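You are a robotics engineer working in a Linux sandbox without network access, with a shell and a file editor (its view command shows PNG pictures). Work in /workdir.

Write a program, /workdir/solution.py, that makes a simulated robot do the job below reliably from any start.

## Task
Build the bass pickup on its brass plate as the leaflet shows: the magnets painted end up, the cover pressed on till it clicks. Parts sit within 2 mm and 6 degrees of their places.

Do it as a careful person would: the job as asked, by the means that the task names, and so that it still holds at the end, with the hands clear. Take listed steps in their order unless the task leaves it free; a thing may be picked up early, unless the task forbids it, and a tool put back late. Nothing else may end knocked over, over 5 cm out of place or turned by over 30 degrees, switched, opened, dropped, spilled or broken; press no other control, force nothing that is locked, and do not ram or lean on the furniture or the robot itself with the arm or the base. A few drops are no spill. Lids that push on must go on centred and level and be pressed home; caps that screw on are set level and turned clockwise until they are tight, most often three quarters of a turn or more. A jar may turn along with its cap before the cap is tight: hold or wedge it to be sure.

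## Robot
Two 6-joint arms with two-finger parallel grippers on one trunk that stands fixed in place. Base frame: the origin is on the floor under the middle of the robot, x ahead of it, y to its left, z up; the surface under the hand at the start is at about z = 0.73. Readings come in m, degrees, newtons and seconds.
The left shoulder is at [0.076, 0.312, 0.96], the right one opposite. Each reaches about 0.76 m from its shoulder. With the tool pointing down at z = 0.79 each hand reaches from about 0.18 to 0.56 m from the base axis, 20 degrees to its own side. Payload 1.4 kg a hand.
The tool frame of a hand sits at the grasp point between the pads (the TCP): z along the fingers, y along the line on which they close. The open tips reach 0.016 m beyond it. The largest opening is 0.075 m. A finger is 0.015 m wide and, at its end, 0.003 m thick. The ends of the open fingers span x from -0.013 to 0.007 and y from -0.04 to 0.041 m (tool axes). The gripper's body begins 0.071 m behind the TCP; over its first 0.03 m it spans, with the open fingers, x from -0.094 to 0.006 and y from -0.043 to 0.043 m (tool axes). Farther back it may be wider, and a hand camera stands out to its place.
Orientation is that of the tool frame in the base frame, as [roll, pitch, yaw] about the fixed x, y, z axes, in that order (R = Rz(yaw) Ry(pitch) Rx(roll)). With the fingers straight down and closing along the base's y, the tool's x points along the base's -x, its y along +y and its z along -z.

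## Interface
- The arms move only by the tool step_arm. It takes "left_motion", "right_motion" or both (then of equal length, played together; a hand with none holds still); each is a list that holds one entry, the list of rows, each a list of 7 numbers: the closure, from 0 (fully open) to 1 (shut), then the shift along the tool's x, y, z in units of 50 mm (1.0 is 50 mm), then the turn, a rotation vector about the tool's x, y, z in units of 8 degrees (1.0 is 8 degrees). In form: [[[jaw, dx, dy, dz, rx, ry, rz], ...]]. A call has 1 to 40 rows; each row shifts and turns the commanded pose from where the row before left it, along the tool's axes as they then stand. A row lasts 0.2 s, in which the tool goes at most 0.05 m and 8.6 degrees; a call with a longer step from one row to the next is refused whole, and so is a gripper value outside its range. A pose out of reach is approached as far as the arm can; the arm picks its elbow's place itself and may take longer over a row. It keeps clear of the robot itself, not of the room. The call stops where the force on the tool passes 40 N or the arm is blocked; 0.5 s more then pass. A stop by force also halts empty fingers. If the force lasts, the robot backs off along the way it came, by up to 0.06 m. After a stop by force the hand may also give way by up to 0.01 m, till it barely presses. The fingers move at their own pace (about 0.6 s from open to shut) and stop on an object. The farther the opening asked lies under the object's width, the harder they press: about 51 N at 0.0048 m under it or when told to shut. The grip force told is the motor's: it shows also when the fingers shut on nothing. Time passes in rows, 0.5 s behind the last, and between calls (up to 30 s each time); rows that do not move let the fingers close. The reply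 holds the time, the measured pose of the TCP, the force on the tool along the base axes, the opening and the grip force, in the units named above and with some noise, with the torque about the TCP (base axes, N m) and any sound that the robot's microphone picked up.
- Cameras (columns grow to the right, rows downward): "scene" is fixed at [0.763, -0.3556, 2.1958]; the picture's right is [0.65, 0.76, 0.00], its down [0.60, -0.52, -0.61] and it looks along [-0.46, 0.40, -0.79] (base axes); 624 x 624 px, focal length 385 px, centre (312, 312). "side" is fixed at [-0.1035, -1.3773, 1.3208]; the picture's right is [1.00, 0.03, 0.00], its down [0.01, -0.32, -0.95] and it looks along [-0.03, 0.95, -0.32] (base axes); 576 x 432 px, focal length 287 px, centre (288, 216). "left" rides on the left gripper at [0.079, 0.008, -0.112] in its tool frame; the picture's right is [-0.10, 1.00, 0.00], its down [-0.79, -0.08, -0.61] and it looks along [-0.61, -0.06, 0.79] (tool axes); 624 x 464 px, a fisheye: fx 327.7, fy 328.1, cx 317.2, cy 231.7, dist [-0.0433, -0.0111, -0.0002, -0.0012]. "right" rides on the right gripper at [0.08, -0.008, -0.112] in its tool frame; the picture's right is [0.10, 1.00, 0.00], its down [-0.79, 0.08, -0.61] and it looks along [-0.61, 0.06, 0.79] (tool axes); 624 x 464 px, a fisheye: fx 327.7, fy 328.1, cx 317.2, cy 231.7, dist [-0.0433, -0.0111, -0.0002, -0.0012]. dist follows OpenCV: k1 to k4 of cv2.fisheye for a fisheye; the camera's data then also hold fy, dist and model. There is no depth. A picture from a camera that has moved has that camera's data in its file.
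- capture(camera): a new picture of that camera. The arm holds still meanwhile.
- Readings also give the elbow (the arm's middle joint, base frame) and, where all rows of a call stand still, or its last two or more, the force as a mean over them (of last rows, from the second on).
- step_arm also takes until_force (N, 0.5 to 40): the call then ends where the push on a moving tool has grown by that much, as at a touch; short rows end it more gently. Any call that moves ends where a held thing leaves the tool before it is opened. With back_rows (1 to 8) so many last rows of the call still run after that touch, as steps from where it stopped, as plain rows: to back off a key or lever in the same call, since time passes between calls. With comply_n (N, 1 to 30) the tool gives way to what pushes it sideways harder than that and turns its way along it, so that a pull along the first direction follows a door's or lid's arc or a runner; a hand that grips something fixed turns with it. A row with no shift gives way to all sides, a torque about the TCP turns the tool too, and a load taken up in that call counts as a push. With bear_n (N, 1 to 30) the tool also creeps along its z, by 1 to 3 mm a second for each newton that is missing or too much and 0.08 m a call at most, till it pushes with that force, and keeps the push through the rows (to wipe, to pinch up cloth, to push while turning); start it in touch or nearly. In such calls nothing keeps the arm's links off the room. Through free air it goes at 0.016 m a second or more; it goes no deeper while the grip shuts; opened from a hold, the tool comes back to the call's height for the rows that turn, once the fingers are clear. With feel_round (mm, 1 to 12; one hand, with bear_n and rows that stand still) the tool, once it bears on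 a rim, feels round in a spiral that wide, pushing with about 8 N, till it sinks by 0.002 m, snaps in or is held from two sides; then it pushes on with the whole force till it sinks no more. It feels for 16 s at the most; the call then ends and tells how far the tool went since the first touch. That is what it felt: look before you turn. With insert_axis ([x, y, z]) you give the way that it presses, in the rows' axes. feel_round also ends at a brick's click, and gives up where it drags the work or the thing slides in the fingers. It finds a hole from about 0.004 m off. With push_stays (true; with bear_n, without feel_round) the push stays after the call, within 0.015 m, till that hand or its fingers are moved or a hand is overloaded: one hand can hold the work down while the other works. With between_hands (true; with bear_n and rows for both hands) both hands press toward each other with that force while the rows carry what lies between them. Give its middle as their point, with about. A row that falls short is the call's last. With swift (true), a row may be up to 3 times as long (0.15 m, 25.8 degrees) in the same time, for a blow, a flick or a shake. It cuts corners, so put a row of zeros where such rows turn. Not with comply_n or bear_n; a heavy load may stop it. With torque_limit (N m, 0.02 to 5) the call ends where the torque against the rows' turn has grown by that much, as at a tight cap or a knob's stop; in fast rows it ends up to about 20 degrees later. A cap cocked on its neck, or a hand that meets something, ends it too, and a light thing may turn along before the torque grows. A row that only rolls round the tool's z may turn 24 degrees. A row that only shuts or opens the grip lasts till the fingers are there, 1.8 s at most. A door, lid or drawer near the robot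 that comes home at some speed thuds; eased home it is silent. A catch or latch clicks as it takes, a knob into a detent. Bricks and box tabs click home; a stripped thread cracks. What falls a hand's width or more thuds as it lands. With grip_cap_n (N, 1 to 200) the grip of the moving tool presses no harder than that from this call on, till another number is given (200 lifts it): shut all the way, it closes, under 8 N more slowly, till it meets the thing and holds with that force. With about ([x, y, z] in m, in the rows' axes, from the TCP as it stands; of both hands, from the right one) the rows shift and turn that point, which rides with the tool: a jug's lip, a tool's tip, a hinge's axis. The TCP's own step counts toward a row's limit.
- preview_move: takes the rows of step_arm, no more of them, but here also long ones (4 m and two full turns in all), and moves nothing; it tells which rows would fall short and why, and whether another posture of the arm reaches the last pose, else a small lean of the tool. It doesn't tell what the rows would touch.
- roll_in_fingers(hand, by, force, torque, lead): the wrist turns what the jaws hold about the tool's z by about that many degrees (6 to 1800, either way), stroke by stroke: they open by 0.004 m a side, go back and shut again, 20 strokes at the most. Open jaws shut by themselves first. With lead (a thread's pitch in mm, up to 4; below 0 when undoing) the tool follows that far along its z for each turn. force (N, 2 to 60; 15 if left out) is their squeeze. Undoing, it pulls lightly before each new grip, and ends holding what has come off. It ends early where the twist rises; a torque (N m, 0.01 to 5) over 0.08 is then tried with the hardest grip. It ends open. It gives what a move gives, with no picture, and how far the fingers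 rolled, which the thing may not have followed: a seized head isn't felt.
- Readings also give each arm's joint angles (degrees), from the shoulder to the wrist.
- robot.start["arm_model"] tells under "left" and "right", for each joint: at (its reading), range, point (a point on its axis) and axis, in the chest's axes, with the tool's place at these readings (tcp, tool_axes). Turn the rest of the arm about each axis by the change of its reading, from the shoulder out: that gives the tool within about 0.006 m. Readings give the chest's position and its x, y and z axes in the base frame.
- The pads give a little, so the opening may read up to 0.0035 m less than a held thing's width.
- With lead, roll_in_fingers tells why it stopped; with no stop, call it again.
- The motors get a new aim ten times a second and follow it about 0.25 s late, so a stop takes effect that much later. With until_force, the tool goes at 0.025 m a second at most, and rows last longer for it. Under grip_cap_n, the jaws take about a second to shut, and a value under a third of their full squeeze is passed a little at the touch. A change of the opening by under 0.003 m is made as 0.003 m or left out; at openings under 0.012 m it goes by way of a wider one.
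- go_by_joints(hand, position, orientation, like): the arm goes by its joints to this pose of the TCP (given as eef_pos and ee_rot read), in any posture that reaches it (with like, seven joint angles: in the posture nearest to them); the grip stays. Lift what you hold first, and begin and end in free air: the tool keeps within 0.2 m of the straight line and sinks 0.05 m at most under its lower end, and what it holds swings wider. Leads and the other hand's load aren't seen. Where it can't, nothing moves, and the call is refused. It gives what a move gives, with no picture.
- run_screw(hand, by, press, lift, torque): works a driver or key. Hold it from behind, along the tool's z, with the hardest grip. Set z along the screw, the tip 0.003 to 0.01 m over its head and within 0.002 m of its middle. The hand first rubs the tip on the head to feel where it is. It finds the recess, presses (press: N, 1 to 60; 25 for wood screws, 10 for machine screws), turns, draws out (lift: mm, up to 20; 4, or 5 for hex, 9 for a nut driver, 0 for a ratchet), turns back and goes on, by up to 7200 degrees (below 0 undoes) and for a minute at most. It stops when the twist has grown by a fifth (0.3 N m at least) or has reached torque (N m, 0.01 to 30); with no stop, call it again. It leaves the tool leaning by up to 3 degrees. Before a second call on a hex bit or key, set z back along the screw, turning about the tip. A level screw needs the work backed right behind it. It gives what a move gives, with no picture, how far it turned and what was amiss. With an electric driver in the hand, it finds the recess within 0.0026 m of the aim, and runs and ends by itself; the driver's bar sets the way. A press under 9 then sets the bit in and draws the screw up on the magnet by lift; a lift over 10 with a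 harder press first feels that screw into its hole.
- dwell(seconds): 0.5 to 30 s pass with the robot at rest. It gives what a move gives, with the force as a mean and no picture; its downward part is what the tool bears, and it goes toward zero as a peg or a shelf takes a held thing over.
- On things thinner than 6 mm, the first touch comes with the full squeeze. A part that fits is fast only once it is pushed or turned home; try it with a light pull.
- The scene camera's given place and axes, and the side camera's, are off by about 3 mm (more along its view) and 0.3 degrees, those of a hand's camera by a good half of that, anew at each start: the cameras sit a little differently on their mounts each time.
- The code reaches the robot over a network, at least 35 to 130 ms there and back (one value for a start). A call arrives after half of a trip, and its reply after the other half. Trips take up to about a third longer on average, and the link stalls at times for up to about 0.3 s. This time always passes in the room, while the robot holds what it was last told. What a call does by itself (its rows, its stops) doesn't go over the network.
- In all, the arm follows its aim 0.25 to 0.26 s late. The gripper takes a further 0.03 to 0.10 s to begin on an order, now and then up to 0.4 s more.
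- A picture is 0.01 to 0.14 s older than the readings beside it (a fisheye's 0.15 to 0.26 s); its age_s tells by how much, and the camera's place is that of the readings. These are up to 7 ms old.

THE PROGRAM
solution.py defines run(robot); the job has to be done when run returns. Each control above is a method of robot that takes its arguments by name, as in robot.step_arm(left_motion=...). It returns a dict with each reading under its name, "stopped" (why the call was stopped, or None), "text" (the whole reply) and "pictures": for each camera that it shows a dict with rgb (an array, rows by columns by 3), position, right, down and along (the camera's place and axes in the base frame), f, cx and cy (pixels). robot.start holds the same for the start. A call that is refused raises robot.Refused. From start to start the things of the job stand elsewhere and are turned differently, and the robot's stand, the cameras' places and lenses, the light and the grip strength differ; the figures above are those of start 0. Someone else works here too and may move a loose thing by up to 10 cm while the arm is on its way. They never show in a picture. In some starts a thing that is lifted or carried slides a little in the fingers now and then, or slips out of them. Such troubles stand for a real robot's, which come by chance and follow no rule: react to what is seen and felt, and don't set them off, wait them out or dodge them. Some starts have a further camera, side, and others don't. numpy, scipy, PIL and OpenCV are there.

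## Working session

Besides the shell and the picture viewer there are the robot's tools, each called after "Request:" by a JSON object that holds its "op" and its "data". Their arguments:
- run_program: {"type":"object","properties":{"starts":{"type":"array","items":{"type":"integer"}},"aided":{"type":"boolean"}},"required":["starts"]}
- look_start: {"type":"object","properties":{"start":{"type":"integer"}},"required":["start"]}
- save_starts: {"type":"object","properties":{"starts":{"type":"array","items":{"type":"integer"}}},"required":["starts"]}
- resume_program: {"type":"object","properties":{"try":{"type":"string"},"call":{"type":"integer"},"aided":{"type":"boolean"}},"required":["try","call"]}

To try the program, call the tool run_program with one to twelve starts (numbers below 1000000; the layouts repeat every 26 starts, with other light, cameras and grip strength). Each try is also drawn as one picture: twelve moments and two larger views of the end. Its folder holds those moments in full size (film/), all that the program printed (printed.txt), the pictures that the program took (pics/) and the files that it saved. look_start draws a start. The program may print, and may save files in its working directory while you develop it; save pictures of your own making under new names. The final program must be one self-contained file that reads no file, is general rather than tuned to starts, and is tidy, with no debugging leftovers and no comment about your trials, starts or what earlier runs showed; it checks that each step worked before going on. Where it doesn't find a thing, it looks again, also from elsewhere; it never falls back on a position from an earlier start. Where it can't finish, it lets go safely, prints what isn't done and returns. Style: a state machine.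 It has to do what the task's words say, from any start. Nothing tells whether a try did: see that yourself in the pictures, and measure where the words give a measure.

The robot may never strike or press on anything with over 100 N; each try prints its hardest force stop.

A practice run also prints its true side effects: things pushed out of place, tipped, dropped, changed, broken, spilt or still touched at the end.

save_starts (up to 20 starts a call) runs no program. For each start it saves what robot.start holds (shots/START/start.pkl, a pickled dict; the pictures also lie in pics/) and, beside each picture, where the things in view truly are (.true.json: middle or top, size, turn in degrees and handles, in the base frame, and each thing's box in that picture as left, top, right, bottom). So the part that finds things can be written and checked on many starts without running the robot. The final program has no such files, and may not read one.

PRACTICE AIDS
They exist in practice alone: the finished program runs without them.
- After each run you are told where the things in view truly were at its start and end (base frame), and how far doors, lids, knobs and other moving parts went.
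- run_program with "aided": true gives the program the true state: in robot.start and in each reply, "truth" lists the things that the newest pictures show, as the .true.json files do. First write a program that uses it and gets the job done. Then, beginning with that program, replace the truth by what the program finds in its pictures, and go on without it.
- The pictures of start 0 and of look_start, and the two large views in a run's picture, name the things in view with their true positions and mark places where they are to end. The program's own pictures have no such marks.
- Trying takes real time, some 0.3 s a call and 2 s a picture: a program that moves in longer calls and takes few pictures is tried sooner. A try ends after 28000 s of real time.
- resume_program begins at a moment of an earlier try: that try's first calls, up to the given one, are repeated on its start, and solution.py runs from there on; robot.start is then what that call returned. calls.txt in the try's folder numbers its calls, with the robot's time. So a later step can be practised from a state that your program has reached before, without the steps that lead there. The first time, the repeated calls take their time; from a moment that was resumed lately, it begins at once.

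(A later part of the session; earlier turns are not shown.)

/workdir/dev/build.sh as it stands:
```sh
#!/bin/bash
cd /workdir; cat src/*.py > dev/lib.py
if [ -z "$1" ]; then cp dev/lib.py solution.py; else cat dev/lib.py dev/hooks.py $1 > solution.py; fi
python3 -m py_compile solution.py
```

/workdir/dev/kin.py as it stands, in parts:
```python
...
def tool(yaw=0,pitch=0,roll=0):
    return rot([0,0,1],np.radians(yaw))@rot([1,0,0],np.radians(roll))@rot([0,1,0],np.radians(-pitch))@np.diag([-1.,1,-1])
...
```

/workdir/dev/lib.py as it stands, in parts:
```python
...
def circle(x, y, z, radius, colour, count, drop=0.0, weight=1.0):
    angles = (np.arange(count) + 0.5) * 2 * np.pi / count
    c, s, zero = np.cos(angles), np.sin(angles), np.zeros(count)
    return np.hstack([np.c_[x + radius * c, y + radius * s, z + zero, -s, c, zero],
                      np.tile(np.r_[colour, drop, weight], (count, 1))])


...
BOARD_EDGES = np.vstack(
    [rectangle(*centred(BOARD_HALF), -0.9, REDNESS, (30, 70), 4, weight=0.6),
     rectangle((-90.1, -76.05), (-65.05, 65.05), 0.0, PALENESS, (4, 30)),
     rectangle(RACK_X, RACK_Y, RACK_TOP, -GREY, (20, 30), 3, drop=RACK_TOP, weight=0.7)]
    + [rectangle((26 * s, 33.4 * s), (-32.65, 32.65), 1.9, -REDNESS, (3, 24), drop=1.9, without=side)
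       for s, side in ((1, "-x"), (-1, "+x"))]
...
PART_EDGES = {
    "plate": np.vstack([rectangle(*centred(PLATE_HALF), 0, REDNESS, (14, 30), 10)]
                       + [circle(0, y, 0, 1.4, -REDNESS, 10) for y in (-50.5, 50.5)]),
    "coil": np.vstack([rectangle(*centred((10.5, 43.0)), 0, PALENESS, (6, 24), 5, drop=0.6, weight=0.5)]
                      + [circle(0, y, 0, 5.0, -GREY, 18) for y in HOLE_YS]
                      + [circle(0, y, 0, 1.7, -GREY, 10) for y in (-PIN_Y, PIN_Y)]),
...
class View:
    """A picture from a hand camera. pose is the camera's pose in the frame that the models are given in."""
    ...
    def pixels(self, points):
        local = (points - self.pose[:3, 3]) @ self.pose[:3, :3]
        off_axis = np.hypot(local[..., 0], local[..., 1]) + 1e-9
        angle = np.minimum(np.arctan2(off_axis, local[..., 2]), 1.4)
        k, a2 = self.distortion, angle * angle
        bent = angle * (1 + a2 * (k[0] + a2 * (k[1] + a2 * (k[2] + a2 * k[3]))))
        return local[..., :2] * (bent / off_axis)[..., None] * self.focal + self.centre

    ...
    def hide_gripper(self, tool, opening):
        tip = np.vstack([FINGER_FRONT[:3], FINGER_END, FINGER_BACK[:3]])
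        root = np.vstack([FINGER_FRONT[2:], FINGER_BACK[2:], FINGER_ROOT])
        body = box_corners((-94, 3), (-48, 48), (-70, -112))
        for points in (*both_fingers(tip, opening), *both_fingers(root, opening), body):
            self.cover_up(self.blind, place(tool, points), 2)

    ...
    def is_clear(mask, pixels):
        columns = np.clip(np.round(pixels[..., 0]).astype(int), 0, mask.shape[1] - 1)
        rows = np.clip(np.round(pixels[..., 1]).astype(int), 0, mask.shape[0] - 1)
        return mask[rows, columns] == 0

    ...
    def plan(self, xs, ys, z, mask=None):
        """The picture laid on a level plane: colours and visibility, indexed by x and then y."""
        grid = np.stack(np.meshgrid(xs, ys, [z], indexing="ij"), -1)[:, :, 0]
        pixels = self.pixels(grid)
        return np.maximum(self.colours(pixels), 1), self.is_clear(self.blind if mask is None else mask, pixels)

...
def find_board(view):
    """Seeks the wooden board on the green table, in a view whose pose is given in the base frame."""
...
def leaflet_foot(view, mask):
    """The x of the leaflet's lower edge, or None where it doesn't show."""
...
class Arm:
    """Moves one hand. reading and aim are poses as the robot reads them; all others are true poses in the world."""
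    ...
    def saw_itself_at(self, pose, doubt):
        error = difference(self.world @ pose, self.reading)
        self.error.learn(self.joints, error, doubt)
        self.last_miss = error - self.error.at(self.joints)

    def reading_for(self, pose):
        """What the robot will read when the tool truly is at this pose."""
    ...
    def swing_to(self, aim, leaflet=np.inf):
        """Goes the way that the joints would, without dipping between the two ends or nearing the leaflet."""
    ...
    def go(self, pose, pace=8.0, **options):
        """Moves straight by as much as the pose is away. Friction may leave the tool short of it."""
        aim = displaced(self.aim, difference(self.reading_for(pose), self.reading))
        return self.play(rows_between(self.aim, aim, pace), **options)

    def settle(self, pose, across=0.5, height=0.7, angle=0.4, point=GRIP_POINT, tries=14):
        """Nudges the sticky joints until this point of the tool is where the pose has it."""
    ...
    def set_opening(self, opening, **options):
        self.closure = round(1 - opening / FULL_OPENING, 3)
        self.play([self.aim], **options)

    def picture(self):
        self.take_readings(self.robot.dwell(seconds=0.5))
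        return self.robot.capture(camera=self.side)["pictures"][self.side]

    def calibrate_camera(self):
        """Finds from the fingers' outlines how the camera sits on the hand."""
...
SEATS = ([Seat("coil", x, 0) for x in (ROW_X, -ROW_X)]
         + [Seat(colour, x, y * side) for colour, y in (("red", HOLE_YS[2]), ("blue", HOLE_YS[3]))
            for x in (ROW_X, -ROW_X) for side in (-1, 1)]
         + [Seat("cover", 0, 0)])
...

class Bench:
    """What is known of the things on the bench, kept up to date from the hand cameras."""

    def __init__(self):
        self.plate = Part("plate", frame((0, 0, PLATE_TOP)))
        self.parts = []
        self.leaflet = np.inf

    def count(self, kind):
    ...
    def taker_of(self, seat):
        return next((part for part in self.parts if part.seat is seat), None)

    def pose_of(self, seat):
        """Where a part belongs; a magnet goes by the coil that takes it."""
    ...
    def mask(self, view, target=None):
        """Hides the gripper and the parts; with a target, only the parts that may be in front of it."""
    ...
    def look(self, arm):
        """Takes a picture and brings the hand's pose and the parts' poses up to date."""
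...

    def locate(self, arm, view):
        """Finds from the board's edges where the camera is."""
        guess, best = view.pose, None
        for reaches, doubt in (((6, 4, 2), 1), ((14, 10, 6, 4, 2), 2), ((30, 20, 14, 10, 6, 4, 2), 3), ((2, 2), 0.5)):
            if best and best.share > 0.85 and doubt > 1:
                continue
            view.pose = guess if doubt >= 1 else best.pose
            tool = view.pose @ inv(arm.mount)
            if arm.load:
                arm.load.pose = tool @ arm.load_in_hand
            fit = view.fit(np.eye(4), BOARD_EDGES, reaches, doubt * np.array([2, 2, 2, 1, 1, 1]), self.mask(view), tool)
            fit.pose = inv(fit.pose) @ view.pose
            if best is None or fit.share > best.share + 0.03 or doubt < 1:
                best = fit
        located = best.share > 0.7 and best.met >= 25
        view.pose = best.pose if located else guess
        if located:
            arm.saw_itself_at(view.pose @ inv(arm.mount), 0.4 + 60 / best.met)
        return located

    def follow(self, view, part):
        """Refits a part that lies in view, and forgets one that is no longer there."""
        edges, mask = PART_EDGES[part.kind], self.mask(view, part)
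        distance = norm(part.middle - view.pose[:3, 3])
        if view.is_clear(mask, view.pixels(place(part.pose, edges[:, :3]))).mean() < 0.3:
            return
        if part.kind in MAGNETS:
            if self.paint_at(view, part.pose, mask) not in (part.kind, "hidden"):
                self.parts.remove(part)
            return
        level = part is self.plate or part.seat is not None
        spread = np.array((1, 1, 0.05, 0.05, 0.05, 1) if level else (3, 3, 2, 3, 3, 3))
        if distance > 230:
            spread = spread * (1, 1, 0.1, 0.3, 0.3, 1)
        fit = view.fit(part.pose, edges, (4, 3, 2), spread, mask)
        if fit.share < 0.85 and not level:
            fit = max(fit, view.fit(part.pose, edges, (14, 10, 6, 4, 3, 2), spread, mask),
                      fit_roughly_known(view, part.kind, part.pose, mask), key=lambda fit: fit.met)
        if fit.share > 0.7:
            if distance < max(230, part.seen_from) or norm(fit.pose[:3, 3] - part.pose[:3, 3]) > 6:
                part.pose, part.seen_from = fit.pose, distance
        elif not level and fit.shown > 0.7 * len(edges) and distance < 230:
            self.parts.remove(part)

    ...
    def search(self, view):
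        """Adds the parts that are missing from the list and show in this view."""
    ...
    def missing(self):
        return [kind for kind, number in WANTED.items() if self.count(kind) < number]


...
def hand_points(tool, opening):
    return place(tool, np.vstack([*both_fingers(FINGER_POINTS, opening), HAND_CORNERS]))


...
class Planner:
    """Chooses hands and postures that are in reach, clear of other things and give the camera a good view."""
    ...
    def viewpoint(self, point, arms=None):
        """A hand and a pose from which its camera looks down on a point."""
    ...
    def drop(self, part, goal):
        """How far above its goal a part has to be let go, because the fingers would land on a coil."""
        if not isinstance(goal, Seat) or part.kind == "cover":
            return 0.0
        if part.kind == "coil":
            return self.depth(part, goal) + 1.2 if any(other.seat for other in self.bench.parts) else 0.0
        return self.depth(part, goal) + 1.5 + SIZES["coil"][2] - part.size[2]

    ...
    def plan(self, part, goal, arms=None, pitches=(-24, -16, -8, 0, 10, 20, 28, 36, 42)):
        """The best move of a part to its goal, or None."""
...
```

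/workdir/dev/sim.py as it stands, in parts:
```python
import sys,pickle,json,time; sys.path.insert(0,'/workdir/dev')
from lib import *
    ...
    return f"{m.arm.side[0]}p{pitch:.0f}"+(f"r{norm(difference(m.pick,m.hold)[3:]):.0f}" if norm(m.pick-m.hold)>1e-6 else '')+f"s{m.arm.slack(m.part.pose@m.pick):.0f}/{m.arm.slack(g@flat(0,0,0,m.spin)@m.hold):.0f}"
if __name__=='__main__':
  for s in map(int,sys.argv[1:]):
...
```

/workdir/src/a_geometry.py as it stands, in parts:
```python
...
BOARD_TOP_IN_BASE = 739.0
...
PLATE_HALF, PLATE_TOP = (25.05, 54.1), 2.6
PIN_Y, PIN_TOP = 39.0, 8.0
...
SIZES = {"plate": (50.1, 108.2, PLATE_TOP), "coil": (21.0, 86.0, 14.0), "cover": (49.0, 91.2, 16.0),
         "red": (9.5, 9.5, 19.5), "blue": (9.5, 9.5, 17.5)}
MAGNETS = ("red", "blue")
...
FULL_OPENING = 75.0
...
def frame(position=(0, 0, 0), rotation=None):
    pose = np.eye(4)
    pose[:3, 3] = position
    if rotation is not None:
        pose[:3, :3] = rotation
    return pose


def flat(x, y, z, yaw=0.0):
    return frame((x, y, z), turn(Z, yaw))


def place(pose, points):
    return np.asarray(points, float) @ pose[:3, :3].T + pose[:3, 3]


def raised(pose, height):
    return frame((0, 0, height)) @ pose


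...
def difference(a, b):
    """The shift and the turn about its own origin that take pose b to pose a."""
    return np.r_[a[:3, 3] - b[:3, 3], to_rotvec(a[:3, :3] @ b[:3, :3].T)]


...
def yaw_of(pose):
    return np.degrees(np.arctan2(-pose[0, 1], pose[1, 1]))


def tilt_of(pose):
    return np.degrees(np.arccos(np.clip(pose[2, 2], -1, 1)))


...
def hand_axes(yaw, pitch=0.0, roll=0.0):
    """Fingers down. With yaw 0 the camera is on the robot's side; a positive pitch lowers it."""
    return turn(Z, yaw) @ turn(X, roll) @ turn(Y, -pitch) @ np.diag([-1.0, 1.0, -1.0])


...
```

```bash
cd /workdir && cat > src/g_job.py <<'E'
CARRY_HEIGHT = 32.0
SQUEEZE = 22.0
SEARCH_POINTS = [(0, -190), (90, -170), (-90, -170), (90, 0), (90, 150), (-90, 150), (-90, 0), (0, 130),
                 (0, -290), (0, 270), (-170, -200), (-170, 0), (-170, 200), (130, -280), (130, 260)]


class Job:
    """The state machine. Each state is a method that returns the next state."""

    def __init__(self, robot):
        self.arms = [Arm(robot, side) for side in ("right", "left")]
        self.bench = Bench()
        self.planner = Planner(self.arms, self.bench)
        self.working = None
        self.move = None

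    def run(self):
        state = self.find_kit
        while state:
            state = state()

    def use(self, arm):
        if self.working not in (None, arm):
            self.park(self.working)
        self.working = arm

    def rise(self, arm, height):
        points = hand_points(arm.pose, arm.opening)
        if arm.load:
            points = np.vstack([points, place(arm.pose @ arm.load_in_hand, arm.load.outline)])
        if points[:, 2].min() < height - 3:
            arm.go(raised(arm.pose, height - points[:, 2].min()), pace=10)

    def park(self, arm):
        self.rise(arm, 80)
        arm.swing_to(frame((280, arm.outward * 340, 890), hand_axes(0, -10)), self.bench.leaflet)
        self.working = None

    def travel(self, arm, pose):
        self.use(arm)
        self.rise(arm, CARRY_HEIGHT)
        arm.swing_to(arm.reading_for(pose), self.bench.leaflet)

    def find_kit(self):
        world = None
        for arm in self.arms:
            self.park(arm)
        for arm in self.arms:
            arm.calibrate_camera()
        views = []
        for arm in self.arms:
            self.use(arm)
            arm.swing_to(frame((430, arm.outward * 110, 940), hand_axes(0, 15)))
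            view = View(arm.picture(), arm.reading @ arm.mount)
            view.hide_gripper(arm.reading, arm.opening)
            fit = find_board(view)
            if world is None:
                world = flat(*fit.pose[:2, 3], BOARD_TOP_IN_BASE, yaw_of(fit.pose))
            view.pose = inv(fit.pose) @ view.pose
            arm.world = world
            arm.saw_itself_at(view.pose @ inv(arm.mount), 1.0)
            self.bench.search(view)
            self.bench.leaflet = min(self.bench.leaflet, leaflet_foot(view, self.bench.mask(view)) or np.inf)
        return self.survey

    def survey(self):
        for x, y in SEARCH_POINTS:
            if not self.bench.missing():
                return self.choose
            arm, pose = self.planner.viewpoint(np.array([x, y, 10.0]))
            if arm:
                self.travel(arm, pose)
                arm.set_opening(FULL_OPENING)
                view = self.bench.look(arm)
                if view.located:
                    self.bench.search(view)
        return None

    def choose(self):
        if self.bench.missing():
            return self.survey
        seat = next((seat for seat in SEATS if not self.bench.taker_of(seat)), None)
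        if seat is None:
            return self.finish
        for part in self.bench.parts:
            if part.kind == seat.kind and not part.seat:
                self.move = self.planner.plan(part, seat)
                if self.move:
                    return self.approach
        return None

    def approach(self):
        move = self.move
        arm, part = move.arm, move.part
        planned = part.pose
        self.travel(arm, raised(part.pose @ move.pick, 65))
        arm.set_opening(move.opening)
        for height in (None, 17):
            if height:
                arm.go(raised(part.pose @ move.pick, height))
                arm.settle(raised(part.pose @ move.pick, height), 1.5, 1.5, 1.5)
            self.bench.look(arm)
            change = difference(part.pose, planned)
            if part not in self.bench.parts or norm(change[:3]) > 6 or norm(change[3:]) > 6:
                return self.choose
        return self.grasp

    def grasp(self):
        move = self.move
        arm, part = move.arm, move.part
        pose = part.pose @ move.pick
        arm.settle(raised(pose, 10), 1.0, 2.0, 1.0)
        arm.go(raised(pose, 1), pace=4)
        arm.settle(pose, 0.4, 0.4, 0.6)
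        self.bench.look(arm)
        arm.settle(part.pose @ move.pick, 0.4, 0.4, 0.6)
        arm.set_opening(0, grip_cap_n=SQUEEZE)
        arm.load, arm.load_in_hand = part, inv(arm.pose) @ part.pose
        self.bench.look(arm)
        arm.go(raised(arm.pose, 12), pace=3)
        return self.carry

    def goal_of(self, move):
        pose = self.bench.pose_of(move.goal) @ flat(0, 0, 0, move.spin)
        return pose @ inv(move.arm.load_in_hand)

    def carry(self):
        move = self.move
        arm, part = move.arm, move.part
        self.rise(arm, CARRY_HEIGHT)
        self.bench.look(arm)
        self.travel(arm, raised(self.goal_of(move), CARRY_HEIGHT))
        self.bench.look(arm)
        return self.insert

    def insert(self):
        move = self.move
        arm, part = move.arm, move.part
        entry = {"coil": PIN_TOP - PLATE_TOP, "cover": SIZES["coil"][2]}.get(part.kind, SIZES["coil"][2])
        point = place(arm.load_in_hand, (0, 0, -part.size[2]))
        arm.go(raised(self.goal_of(move), entry + 6))
        arm.settle(raised(self.goal_of(move), entry + 3), 1.0, 1.0, 0.8, point)
        self.bench.look(arm)
        arm.settle(raised(self.goal_of(move), entry + 1.2), 0.3, 0.5, 0.3, point)
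        self.bench.look(arm)
        arm.settle(raised(self.goal_of(move), entry + 0.7), 0.25, 0.5, 0.3, point)
        end = self.planner.drop(part, move.goal)
        for height in np.r_[np.arange(entry - 0.7, end, -1.5), end]:
            arm.settle(raised(self.goal_of(move), height), 0.6, 0.6, 1, point, tries=3)
        self.bench.look(arm)
        arm.set_opening(move.release)
        arm.load = None
        part.pose = self.bench.pose_of(move.goal)
        arm.go(raised(arm.pose, 20), pace=4)
        self.bench.look(arm)
        part.seat = move.goal
        return self.choose

    def finish(self):
        self.park(self.working)


def run(robot):
    Job(robot).run()
E
cat > dev/hooks.py <<'E'


# ---- dev hooks
import pickle as _pk, time as _time, os as _os, traceback as _tb
np.set_printoptions(precision=2, suppress=True, linewidth=200)
LOG = []; _F = open('log.txt', 'w'); _os.makedirs('ov', exist_ok=True); _os.makedirs('ck', exist_ok=True)
def say(*a): print(*a, file=_F, flush=True)
class Counted:
    def __init__(s, r): s.r = r; s.n = 0; s.start = r.start; s.Refused = r.Refused; s.truth = r.start.get('truth'); s.t = 0
    def __getattr__(s, k):
        if k.startswith('__'): raise AttributeError(k)
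        def f(**kw):
            s.n += 1; r = getattr(s.r, k)(**kw); s.truth = r.get('truth', s.truth); s.t = r.get('time', s.t)
            odd = [l for l in r['text'].split('\n') if l and not l.startswith(('time', 'left_', 'right_', 'chest', 'truth')) and k != 'capture']
            if odd or r.get('stopped'): say('   TEXT', s.n, r.get('stopped'), odd)
            return r
        return f
def nm(p): return p.kind + '(%.1f %.1f %.1f y%.1f t%.1f)' % (*p.pose[:3, 3], yaw_of(p.pose), tilt_of(p.pose))
_fit = View.fit
def _fit2(self, pose, edges, *a, **k):
    f = _fit(self, pose, edges, *a, **k)
    self.__dict__.setdefault('fits', []).append((next((n for n, e in PART_EDGES.items() if e is edges), 'board' if edges is BOARD_EDGES else '?'), f))
    return f
View.fit = _fit2
_picture = Arm.picture
def _pic(self):
    self.last_picture = _picture(self); return self.last_picture
Arm.picture = _pic
def overlay(bench, view, rgb, name):
    im = cv2.resize(rgb[..., ::-1], None, fx=2, fy=2, interpolation=cv2.INTER_CUBIC)
    for pose, e, c in [(np.eye(4), BOARD_EDGES, (255, 255, 0))] + [(p.pose, PART_EDGES[p.kind], (0, 255, 0)) for p in [bench.plate] + bench.parts]:
        px = view.pixels(place(pose, e[:, :3]))
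        for q in px[view.is_clear(view.blind, px)]: cv2.circle(im, tuple(int(v) for v in np.round((q * 2 + .5) * 4)), 3, c, -1, cv2.LINE_AA, 2)
    cv2.imwrite(name, im[::-1, ::-1], [1, 88])
_look = Bench.look
def _look2(self, arm):
    before = arm.pose; n0 = list(self.parts)
    pre = _pk.dumps((self, {k: v for k, v in arm.__dict__.items() if k not in ('robot', 'last_picture')}))
    v = _look(self, arm); n = arm.robot.n
    _pk.dump((pre, arm.last_picture, arm.reading, arm.joints, arm.opening), open('ck/look%04d.pkl' % n, 'wb'))
    last = {}
    for k, f in v.fits: last.setdefault(k, []).append('%d/%d' % (f.met, f.shown))
    say(' look', n, arm.side[0], 'ok' if v.located else 'LOST', 'corr', difference(arm.pose, before), 'op %.1f' % arm.opening, ' '.join(k + ':' + ','.join(x) for k, x in last.items()),
        ('load ' + nm(arm.load) + ' ' + str(arm.load_in_hand[:3, 3]) + ('' if v.load_seen else ' UNSEEN')) if arm.load else '', ['GONE ' + nm(p) for p in n0 if p not in self.parts] or '')
    overlay(self, v, arm.last_picture['rgb'], 'ov/%04d.jpg' % n)
    return v
Bench.look = _look2
_settle = Arm.settle
def _settle2(self, pose, *a, **k):
    n = self.robot.n; ok = _settle(self, pose, *a, **k)
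    say('  settle', self.robot.n - n, ok, difference(pose, self.pose), 'aim-read', (self.aim - self.reading)[:3, 3].round(1), 'F', self.force)
    return ok
Arm.settle = _settle2
def describe(m):
    return '%s %s pitch %.0f open %.0f spin %.0f' % (m.arm.side, nm(m.part), np.degrees(np.arcsin(-m.hold[2, 0])), m.opening, m.spin)
def drive(robot, stop=lambda job, state: False, resume=None):
    robot = Counted(robot)
    if resume:
        job, name, robot.n, seats = _pk.load(open(resume, 'rb')); SEATS[:] = seats
        for a in job.arms: a.robot = robot
        state = getattr(job, name)
    else:
        job = Job(robot); state = job.find_kit
    try:
        while state and not stop(job, state):
            for a in job.arms: a.robot = None; a.last_picture = None
            _pk.dump((job, state.__name__, robot.n, SEATS), open('ck/%04d_%s.pkl' % (robot.n, state.__name__), 'wb'))
            for a in job.arms: a.robot = robot
            say('STATE', robot.n, 't%.0f' % robot.t, state.__name__, describe(job.move) if state.__name__ == 'approach' else '')
            if state.__name__ in ('choose', 'finish'): say('  parts', *[nm(p) + ('*' if p.seat else '') for p in [job.bench.plate] + job.bench.parts if p.kind not in MAGNETS], 'leaflet', job.bench.leaflet, 'magnets', sum(p.kind in MAGNETS for p in job.bench.parts))
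            state = state()
    except Exception:
        say(_tb.format_exc()); print(_tb.format_exc()[-400:])
    return job
import sys as _sys, types as _ty
_m = _ty.ModuleType('lib'); _m.__dict__.update(globals()); _sys.modules['lib'] = _m
for _c in (Job, Arm, Bench, Part, Seat, Move, Planner, Kinematics, ReadingError): _c.__module__ = 'lib'
E
cat > dev/r1.py <<'E'
def run(robot):
    drive(robot, lambda job, state: sum(bool(p.seat) for p in job.bench.parts) >= 3)
E
dev/build.sh dev/r1.py; grep -n "short" runs/006_start9/printed.txt | head -3; head -5 runs/007_start7/calls.txt
```

```text
1 2.6 s step_arm
2 3.7 s dwell
3 3.8 s capture
4 6.8 s step_arm
5 7.9 s dwell
```

Request:
{"op": "run_program", "data": {"starts": [9], "aided": true}}

```text
start 9: the program ran to its end; ended at 187 s after 78 calls; force stops 0; side effects: none; picture: runs/008_start9/film.png
truly, at the start (base frame, m): wound coil middle [0.586, -0.285, 0.746], turned -61.0 degrees; wound coil middle [0.51, -0.235, 0.746], turned -95.0 degrees; blue pole magnet middle [0.524, 0.047, 0.748], turned -90.0 degrees; red pole magnet middle [0.524, 0.079, 0.749], turned -90.0 degrees; red pole magnet middle [0.476, 0.015, 0.749], turned -90.0 degrees; blue pole magnet middle [0.476, 0.079, 0.748], turned -90.0 degrees; red pole magnet middle [0.524, -0.017, 0.749], turned -90.0 degrees; red pole magnet middle [0.476, 0.047, 0.749], turned -90.0 degrees; blue pole magnet middle [0.476, -0.017, 0.748], turned -90.0 degrees; black pickup cover middle [0.448, -0.235, 0.747], turned -87.0 degrees; brass pickup plate middle [0.5, -0.1, 0.743], turned -90.0 degrees; pickup kit board middle [0.5, -0.1, 0.738], turned -90.0 degrees; yellow band t-shirt middle [0.605, 0.364, 0.765],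 its own corners (two of the hem, then the upper outer ends) [[0.6, 0.283, 0.732], [0.582, 0.359, 0.731], [0.703, 0.38, 0.731], [0.532, 0.303, 0.733]], the middle of its top edge [0.658, 0.456, 0.732], 17% lying open
truly, at the end (base frame, m): wound coil middle [0.586, -0.285, 0.746], turned -61.0 degrees; wound coil middle [0.51, -0.235, 0.746], turned -95.0 degrees; blue pole magnet middle [0.524, 0.047, 0.748], turned -90.0 degrees; red pole magnet middle [0.524, 0.079, 0.749], turned -90.0 degrees; red pole magnet middle [0.476, 0.015, 0.749], turned -90.0 degrees; blue pole magnet middle [0.476, 0.079, 0.748], turned -90.0 degrees; blue pole magnet middle [0.524, 0.015, 0.748], turned -90.0 degrees; red pole magnet middle [0.524, -0.017, 0.749], turned -90.0 degrees; red pole magnet middle [0.476, 0.047, 0.749], turned -90.0 degrees; blue pole magnet middle [0.476, -0.017, 0.748], turned -90.0 degrees; black pickup cover middle [0.448, -0.235, 0.747], turned -87.0 degrees; orange cloth middle [0.669, -0.514, 0.749], its own corners [[0.575, -0.548, 0.731], [0.646, -0.593, 0.731], [0.696, -0.479, 0.753], [0.619, -0.487, 0.731]], 22% lying open; brass pickup plate middle [0.5, -0.1, 0.743], turned -90.0 degrees; pickup kit board middle [0.5, -0.1, 0.738], turned -90.0 degrees; pickup leaflet middle [0.783, -0.081, 0.863], turned -98.0 degrees; yellow band t-shirt middle [0.605, 0.364, 0.765], its own corners (two of the hem, then the upper outer ends) [[0.6, 0.283, 0.732], [0.582, 0.359, 0.731], [0.703, 0.38, 0.731], [0.532, 0.303, 0.733]], the middle of its top edge [0.658, 0.456, 0.732], 17% lying open
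```

```bash
cd /workdir && cut -c1-260 runs/008_start9/log.txt | head -50; cat runs/008_start9/calls.txt | head -30 | tr '\n' ';'
```

```text
STATE 0 t0 find_kit 
   TEXT 1 None ["right joints allow a turn about the tool's z of: [130.0, -110.0]"]
   TEXT 2 None ["left joints allow a turn about the tool's z of: [110.0, -130.0]"]
   TEXT 7 None ["right joints allow a turn about the tool's z of: [90.0, -150.0]"]
   TEXT 10 None ["right joints allow a turn about the tool's z of: [130.0, -110.0]"]
   TEXT 11 None ["left joints allow a turn about the tool's z of: [150.0, -90.0]"]
STATE 13 t20 survey 
STATE 13 t20 choose 
  parts plate(0.0 0.0 2.6 y-0.0 t0.0) cover(-51.9 -134.9 16.0 y2.9 t0.3) coil(9.9 -135.0 14.0 y-4.8 t1.7) coil(86.1 -185.2 14.0 y29.2 t2.2) leaflet 168.8 magnets 8
STATE 13 t20 approach right coil(9.9 -135.0 14.0 y-4.8 t1.7) pitch -24 open 35 spin 0
   TEXT 14 None ["left joints allow a turn about the tool's z of: [110.0, -130.0]"]
   TEXT 15 None ["right joints allow a turn about the tool's z of: [20.0, -220.0]"]
   TEXT 16 None ["right joints allow a turn about the tool's z of: [20.0, -220.0]"]
 look 18 r ok corr [-0.5  -0.34  2.79  0.01 -0.68 -0.34] op 35.1 board:126/160,126/160,126/160,127/161 cover:41/181,107/174,100/176,106/174,63/174,100/174,34/184,40/184 ?:31/73,30/71,29/74 coil:79/152,105/152,101/152,103/152,61/152,72/152,77/152,86/152,14/111,
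STATE 18 t31 choose 
  parts plate(0.0 0.0 2.6 y-0.0 t0.0) coil(86.1 -185.2 14.0 y29.2 t2.2) leaflet 168.8 magnets 8
STATE 18 t31 survey 
   TEXT 19 None ["right joints allow a turn about the tool's z of: [50.0, -190.0]"]
   TEXT 20 None ["right joints allow a turn about the tool's z of: [50.0, -190.0]"]
 look 22 r LOST corr [0. 0. 0. 0. 0. 0.] op 75.0 board:22/68,42/68,42/67,41/68  
   TEXT 23 None ["right joints allow a turn about the tool's z of: [80.0, -10.0]"]
   TEXT 24 None ["right joints allow a turn about the tool's z of: [80.0, -10.0]"]
 look 26 r ok corr [10.11  6.75  3.31  0.4   0.65 -0.05] op 75.0 board:21/105,111/118,116/121 coil:149/152 plate:54/60  
   TEXT 27 None ["right joints allow a turn about the tool's z of: [50.0, -190.0]"]
   TEXT 28 None ["right joints allow a turn about the tool's z of: [50.0, -190.0]"]
 look 30 r LOST corr [-0.   -0.01 -0.01  0.   -0.    0.  ] op 75.0 board:49/126,80/132,94/138,95/139  
   TEXT 31 None ["right joints allow a turn about the tool's z of: [140.0, -100.0]"]
   TEXT 32 None ["right joints allow a turn about the tool's z of: [140.0, -100.0]"]
 look 34 r ok corr [-1.16 -2.75 -7.09 -0.17 -0.04 -0.08] op 75.0 board:213/294,294/314,294/305 plate:79/81  
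   TEXT 35 None ["right joints allow a turn about the tool's z of: [130.0, -110.0]"]
   TEXT 36 None ["left joints allow a turn about the tool's z of: [220.0, -10.0]"]
   TEXT 37 None ["left joints allow a turn about the tool's z of: [220.0, -10.0]"]
 look 39 l ok corr [10.26  7.    4.73  0.02  0.41  0.15] op 75.0 board:51/246,191/224,199/238 plate:46/47  ['GONE red(-24.0 115.0 19.5 y-0.0 t0.0)', 'GONE red(24.0 83.0 19.5 y-0.0 t0.0)']
   TEXT 40 None ["left joints allow a turn about the tool's z of: [110.0, -130.0]"]
   TEXT 41 None ["right joints allow a turn about the tool's z of: [190.0, -40.0]"]
   TEXT 42 None ["right joints allow a turn about the tool's z of: [190.0, -40.0]"]
 look 44 r ok corr [16.37 -6.34  5.19 -0.14 -0.17  0.06] op 75.0 board:61/331,91/333,320/320,333/333 plate:108/108  
   TEXT 45 None ["right joints allow a turn about the tool's z of: [130.0, -110.0]"]
   TEXT 46 None ["left joints allow a turn about the tool's z of: [50.0, -10.0]"]
   TEXT 47 None ["left joints allow a turn about the tool's z of: [50.0, -10.0]"]
 look 49 l ok corr [-3.07 -4.76 -1.2   0.18 -0.17  0.02] op 75.0 board:213/234,214/234 plate:40/40  
   TEXT 50 None ["left joints allow a turn about the tool's z of: [110.0, -130.0]"]
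   TEXT 51 None ["right joints allow a turn about the tool's z of: [200.0, -40.0]"]
   TEXT 52 None ["right joints allow a turn about the tool's z of: [200.0, -40.0]"]
 look 54 r LOST corr [-0.   0.1  0.   0.   0.   0. ] op 75.0 board:2/27,23/32,24/28,24/28  
   TEXT 55 None ["right joints allow a turn about the tool's z of: [130.0, -110.0]"]
   TEXT 56 None ["left joints allow a turn about the tool's z of: [30.0, -210.0]"]
   TEXT 57 None ["left joints allow a turn about the tool's z of: [30.0, -210.0]"]
 look 59 l ok corr [ 3.54  1.14 -6.29 -0.44  0.    0.03] op 75.0 board:121/163,152/159,153/160 coil:138/152  
   TEXT 60 None ["left joints allow a turn about the tool's z of: [110.0, -130.0]"]
1 2.2 s step_arm;2 4.4 s step_arm;3 5.5 s dwell;4 5.6 s capture;5 6.7 s dwell;6 6.8 s capture;7 10.0 s step_arm;8 11.1 s dwell;9 11.2 s capture;10 15.9 s step_arm;11 19.1 s step_arm;12 20.2 s dwell;13 20.3 s capture;14 23.7 s step_arm;15 29.1 s step_arm;16 30.1 s step_arm;17 31.2 s dwell;18 31.3 s capture;19 33.9 s step_arm;20 35.1 s step_arm;21 36.2 s dwell;22 36.3 s capture;23 45.0 s step_arm;24 45.9 s step_arm;25 47.0 s dwell;26 47.0 s capture;27 57.4 s step_arm;28 58.2 s step_arm;29 59.3 s dwell;30 59.3 s capture;
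```

```bash
cd /workdir && cat > dev/m.py <<'E'
import sys,cv2,numpy as np,glob
d=sys.argv[1]; sc=float(sys.argv[2]); cols=int(sys.argv[3])
d=glob.glob(f'/workdir/runs/{d}*')[0]
ims=[]
for n in sys.argv[4:]:
    im=cv2.resize(cv2.imread(f'{d}/ov/{int(n):04d}.jpg'),None,fx=sc,fy=sc,interpolation=cv2.INTER_AREA); cv2.putText(im,n,(5,25),0,.8,(255,255,255),2); ims.append(im)
while len(ims)%cols: ims.append(ims[0]*0)
cv2.imwrite('/tmp/p.png',np.vstack([np.hstack(ims[i:i+cols]) for i in range(0,len(ims),cols)]))
E
python3 dev/m.py 008 0.7 2 18 22 26 30
```

```text
(no output)
```

View /tmp/p.png

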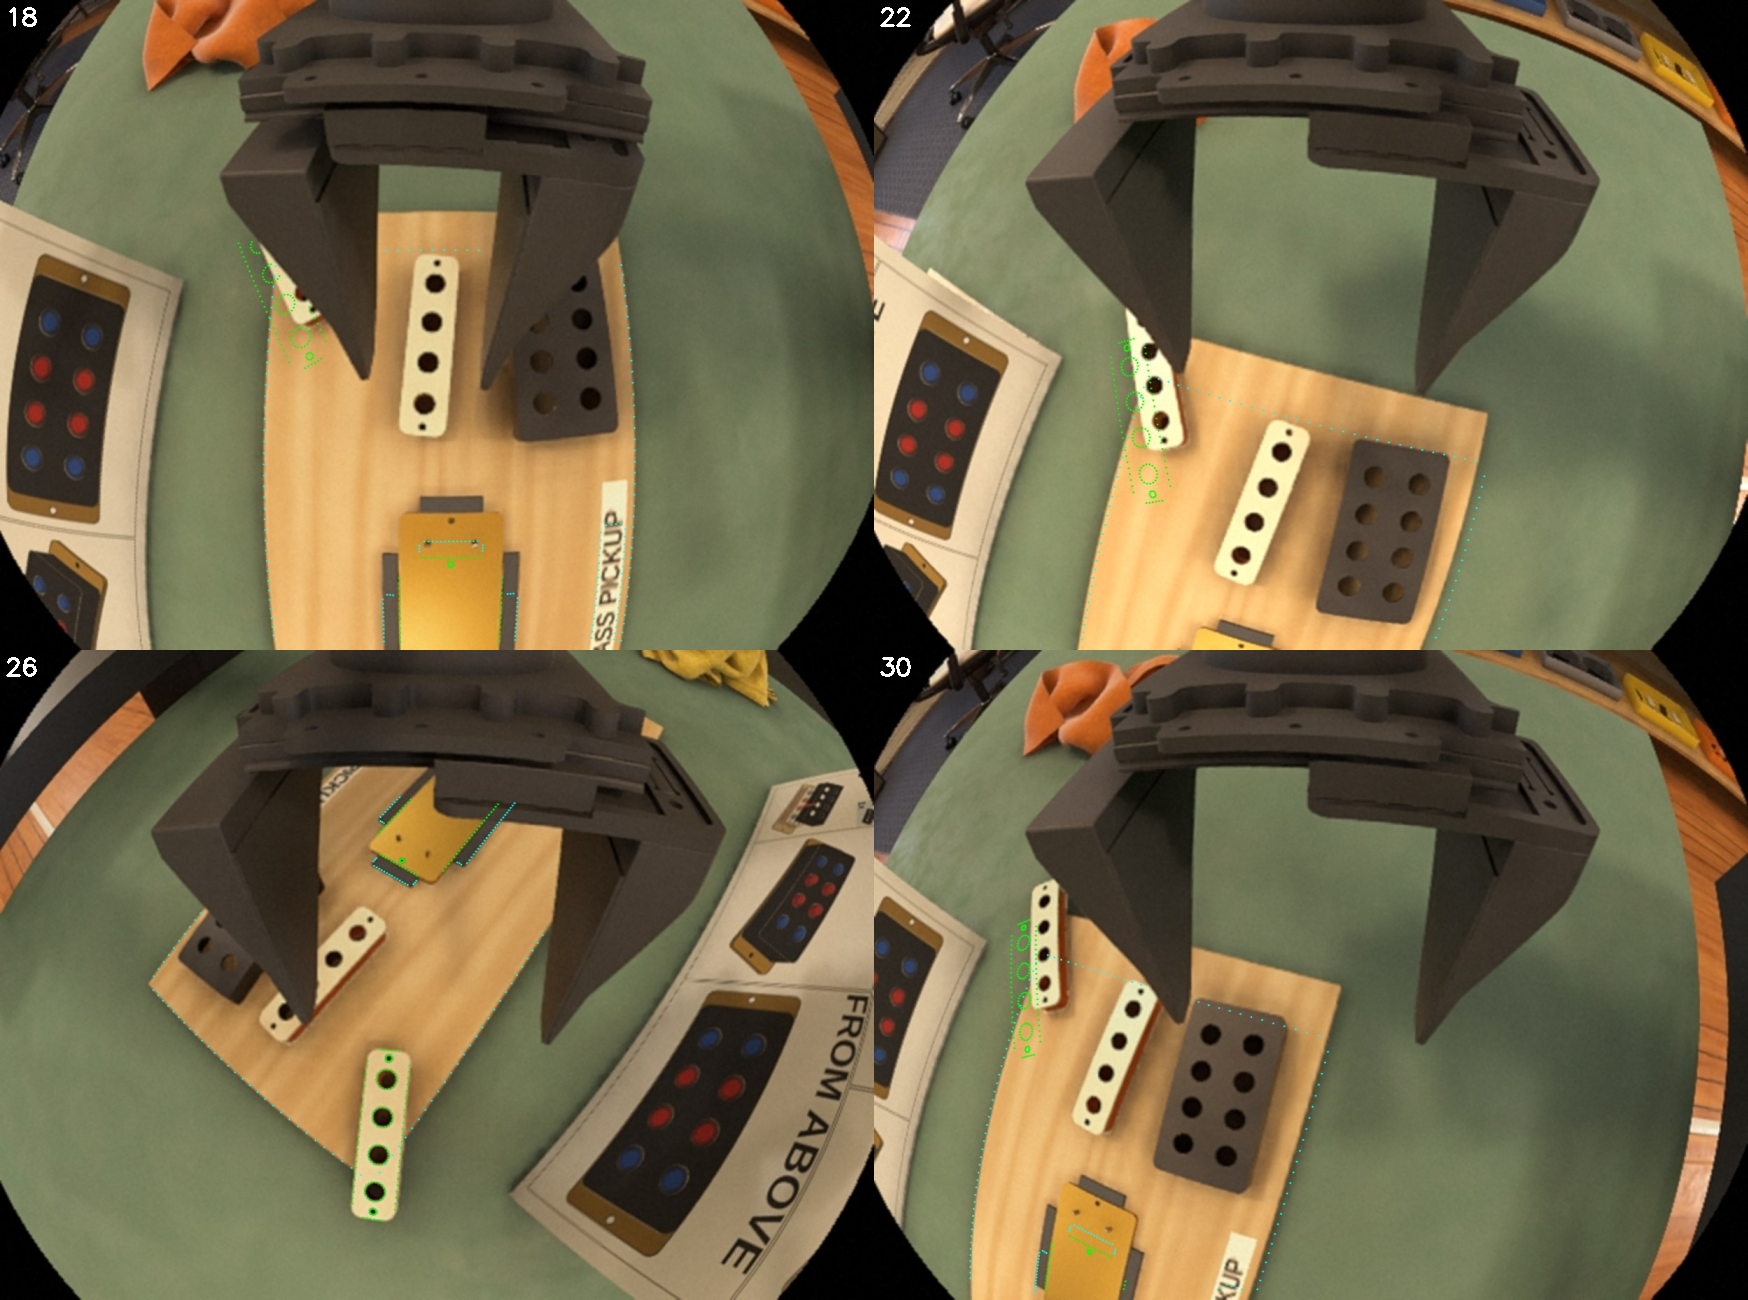

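```bash
cd /workdir && python3 - <<'E'
s=open('src/e_bench.py').read()
i=s.index('    def locate'); j=s.index('    def follow(')
s=s[:i]+'''    def locate(self, arm, view):
        """Finds from the board's edges where the camera is, trying nearby places if the expected one doesn't fit."""
        guess, best = view.pose, None
        for shift in NEARBY:
            fit = self.fit_board(arm, view, frame(shift) @ guess, (8, 5, 3) if best else (4, 3), (5, 5, 5, 1, 1, 1))
            fit.merit = (fit.met + 8) / (fit.shown + 16) - norm(fit.pose[:3, 3] - guess[:3, 3]) / 600
            if best is None or fit.merit > best.merit:
                best = fit
            if best.met > 0.95 * best.shown + 2 or best is fit and not any(shift) and best.share > 0.92:
                break
        best = self.fit_board(arm, view, best.pose, (3, 2), (2, 2, 2, 1, 1, 1))
        located = best.share > 0.83 and best.met >= 25
        view.pose = best.pose if located else guess
        if located:
            arm.saw_itself_at(view.pose @ inv(arm.mount), 0.4 + 60 / best.met)
        return located

    def fit_board(self, arm, view, camera, reaches, spread):
        """A fit whose pose is the camera's, starting from this one."""
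        view.pose, tool = camera, camera @ inv(arm.mount)
        if arm.load:
            arm.load.pose = tool @ arm.load_in_hand
        fit = view.fit(np.eye(4), BOARD_EDGES, reaches, spread, self.mask(view), frame(tool[:3, 3]))
        fit.pose = inv(fit.pose) @ camera
        return fit

'''+s[j:]
s=s.replace('''class Bench:''','''NEARBY = [(0, 0, 0)] + sorted(itertools.product(range(-28, 29, 7), range(-28, 29, 7), [0]), key=norm)[:61]


class Bench:''').replace("1.9))]\n\n\nNEARBY","1.9))]\nNEARBY")
open('src/e_bench.py','w').write(s)
s=open('dev/hooks.py').read()
s=s.replace("'chest', 'truth'))","'chest', 'truth', 'left joints', 'right joints'))")
s=s.replace("k + ':' + ','.join(x) for k, x in last.items())","k + ':' + ','.join(x if len(x) < 4 else x[:1] + ['..%d..' % len(x)] + x[-1:]) for k, x in last.items() if k != '?')")
open('dev/hooks.py','w').write(s)
E
dev/build.sh dev/r1.py && cat > dev/rl.py <<'E'
"""replay looks offline"""
import sys,pickle,glob,time,os; sys.path.insert(0,'/workdir/dev')
import lib
from lib import *
np.set_printoptions(precision=2,suppress=True,linewidth=200)
_h=open('/workdir/dev/hooks.py').read()
exec(_h[_h.index('def nm('):_h.index('_picture = Arm')]); exec(_h[_h.index('def overlay'):_h.index('_look = Bench')])
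def load(d,n):
    d=glob.glob(f'/workdir/runs/{d}*')[0]
    pre,pic,reading,joints,opening=pickle.load(open(f'{d}/ck/look{int(n):04d}.pkl','rb'))
    b,ad=pickle.loads(pre); a=Arm.__new__(Arm); a.__dict__.update(ad); a.reading,a.joints,a.opening=reading,joints,opening; a.picture=lambda:pic
    return b,a,pic,d
def looks(d): return [int(f[-8:-4]) for f in sorted(glob.glob(glob.glob(f'/workdir/runs/{d}*')[0]+'/ck/look*.pkl'))]
if __name__=='__main__':
    for n in sys.argv[2:] or looks(sys.argv[1]):
        b,a,pic,d=load(sys.argv[1],n); before=a.pose; n0=list(b.parts); t=time.time()
        v=b.look(a); last={}
        for k,f in v.fits: last.setdefault(k,[]).append('%d/%d'%(f.met,f.shown))
        print(n,a.side[0],v.located,difference(a.pose,before),' '.join(k+':'+','.join(x if len(x)<4 else x[:1]+['..%d..'%len(x)]+x[-1:]) for k,x in last.items() if k!='?'),['GONE '+nm(p) for p in n0 if p not in b.parts] or '',nm(a.load) if a.load else '','%.1fs'%(time.time()-t))
        overlay(b,v,pic['rgb'],f'{d}/ov/{int(n):04d}.jpg')
E
python3 dev/rl.py 008
```

```text
18 r True [-0.31 22.57  2.73  0.   -0.59 -0.34] board:126/161,..30..,197/197 cover:122/140 coil:152/152 plate:62/67   0.3s
22 r True [-3.99 27.38  5.18  0.32 -0.13  0.31] board:24/68,..30..,95/95 coil:97/98   0.3s
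26 r True [9.96 7.18 3.65 0.25 0.54 0.01] board:23/107,..63..,114/119 coil:147/152 plate:54/60   0.6s
30 r True [-2.92 30.47  5.18  0.01 -0.2   0.32] board:75/126,..50..,169/169 coil:149/150 plate:63/65   0.5s
34 r True [-1.14 -2.74 -7.08 -0.18 -0.03 -0.09] board:213/293,..13..,292/305 plate:79/81   0.1s
39 l True [10.3   7.04  4.72  0.01  0.42  0.14] board:22/247,..63..,200/238 plate:46/47 ['GONE red(-24.0 115.0 19.5 y-0.0 t0.0)', 'GONE red(24.0 83.0 19.5 y-0.0 t0.0)']  0.5s
44 r True [16.45 -6.34  5.23 -0.13 -0.14  0.05] board:59/330,..15..,333/333 plate:108/108   0.1s
49 l True [-3.2  -4.85 -1.14  0.23 -0.23  0.02] board:141/225,..63..,215/234 plate:40/40   0.6s
54 r False [0. 0. 0. 0. 0. 0.] board:1/27,..63..,23/23   0.5s
59 l True [ 3.66  1.14 -6.18 -0.44  0.05  0.02] board:152/163,154/161 coil:138/152   0.0s
64 r True [-0.17 26.65  0.65 -0.15 -0.43  0.15] board:89/137,..30..,173/173 coil:152/152 plate:68/72   0.3s
68 r True [ 2.79  1.16 -0.51 -0.    0.04 -0.1 ] board:329/330,334/335 plate:70/70   0.0s
73 l True [-4.63  6.93 -1.88 -0.07  0.09  0.15] board:167/377,374/399,372/396 plate:104/108 ['GONE blue(-24.0 83.0 17.5 y-0.0 t0.0)', 'GONE red(-24.0 147.0 19.5 y-0.0 t0.0)', 'GONE red(-24.0 115.0 19.5 y-0.0 t0.0)', 'GONE red(24.0 83.0 19.5 y-0.0 t0.0)']  0.0s
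78 r True [-5.69 25.6   1.32  0.39 -0.07  0.06] board:9/85,..63..,106/111 coil:152/152,152/152 cover:188/204 plate:31/34   0.5s
```

```bash
cd /workdir && python3 dev/m.py 008 0.7 2 39 73 49 54
```

```text
(no output)
```

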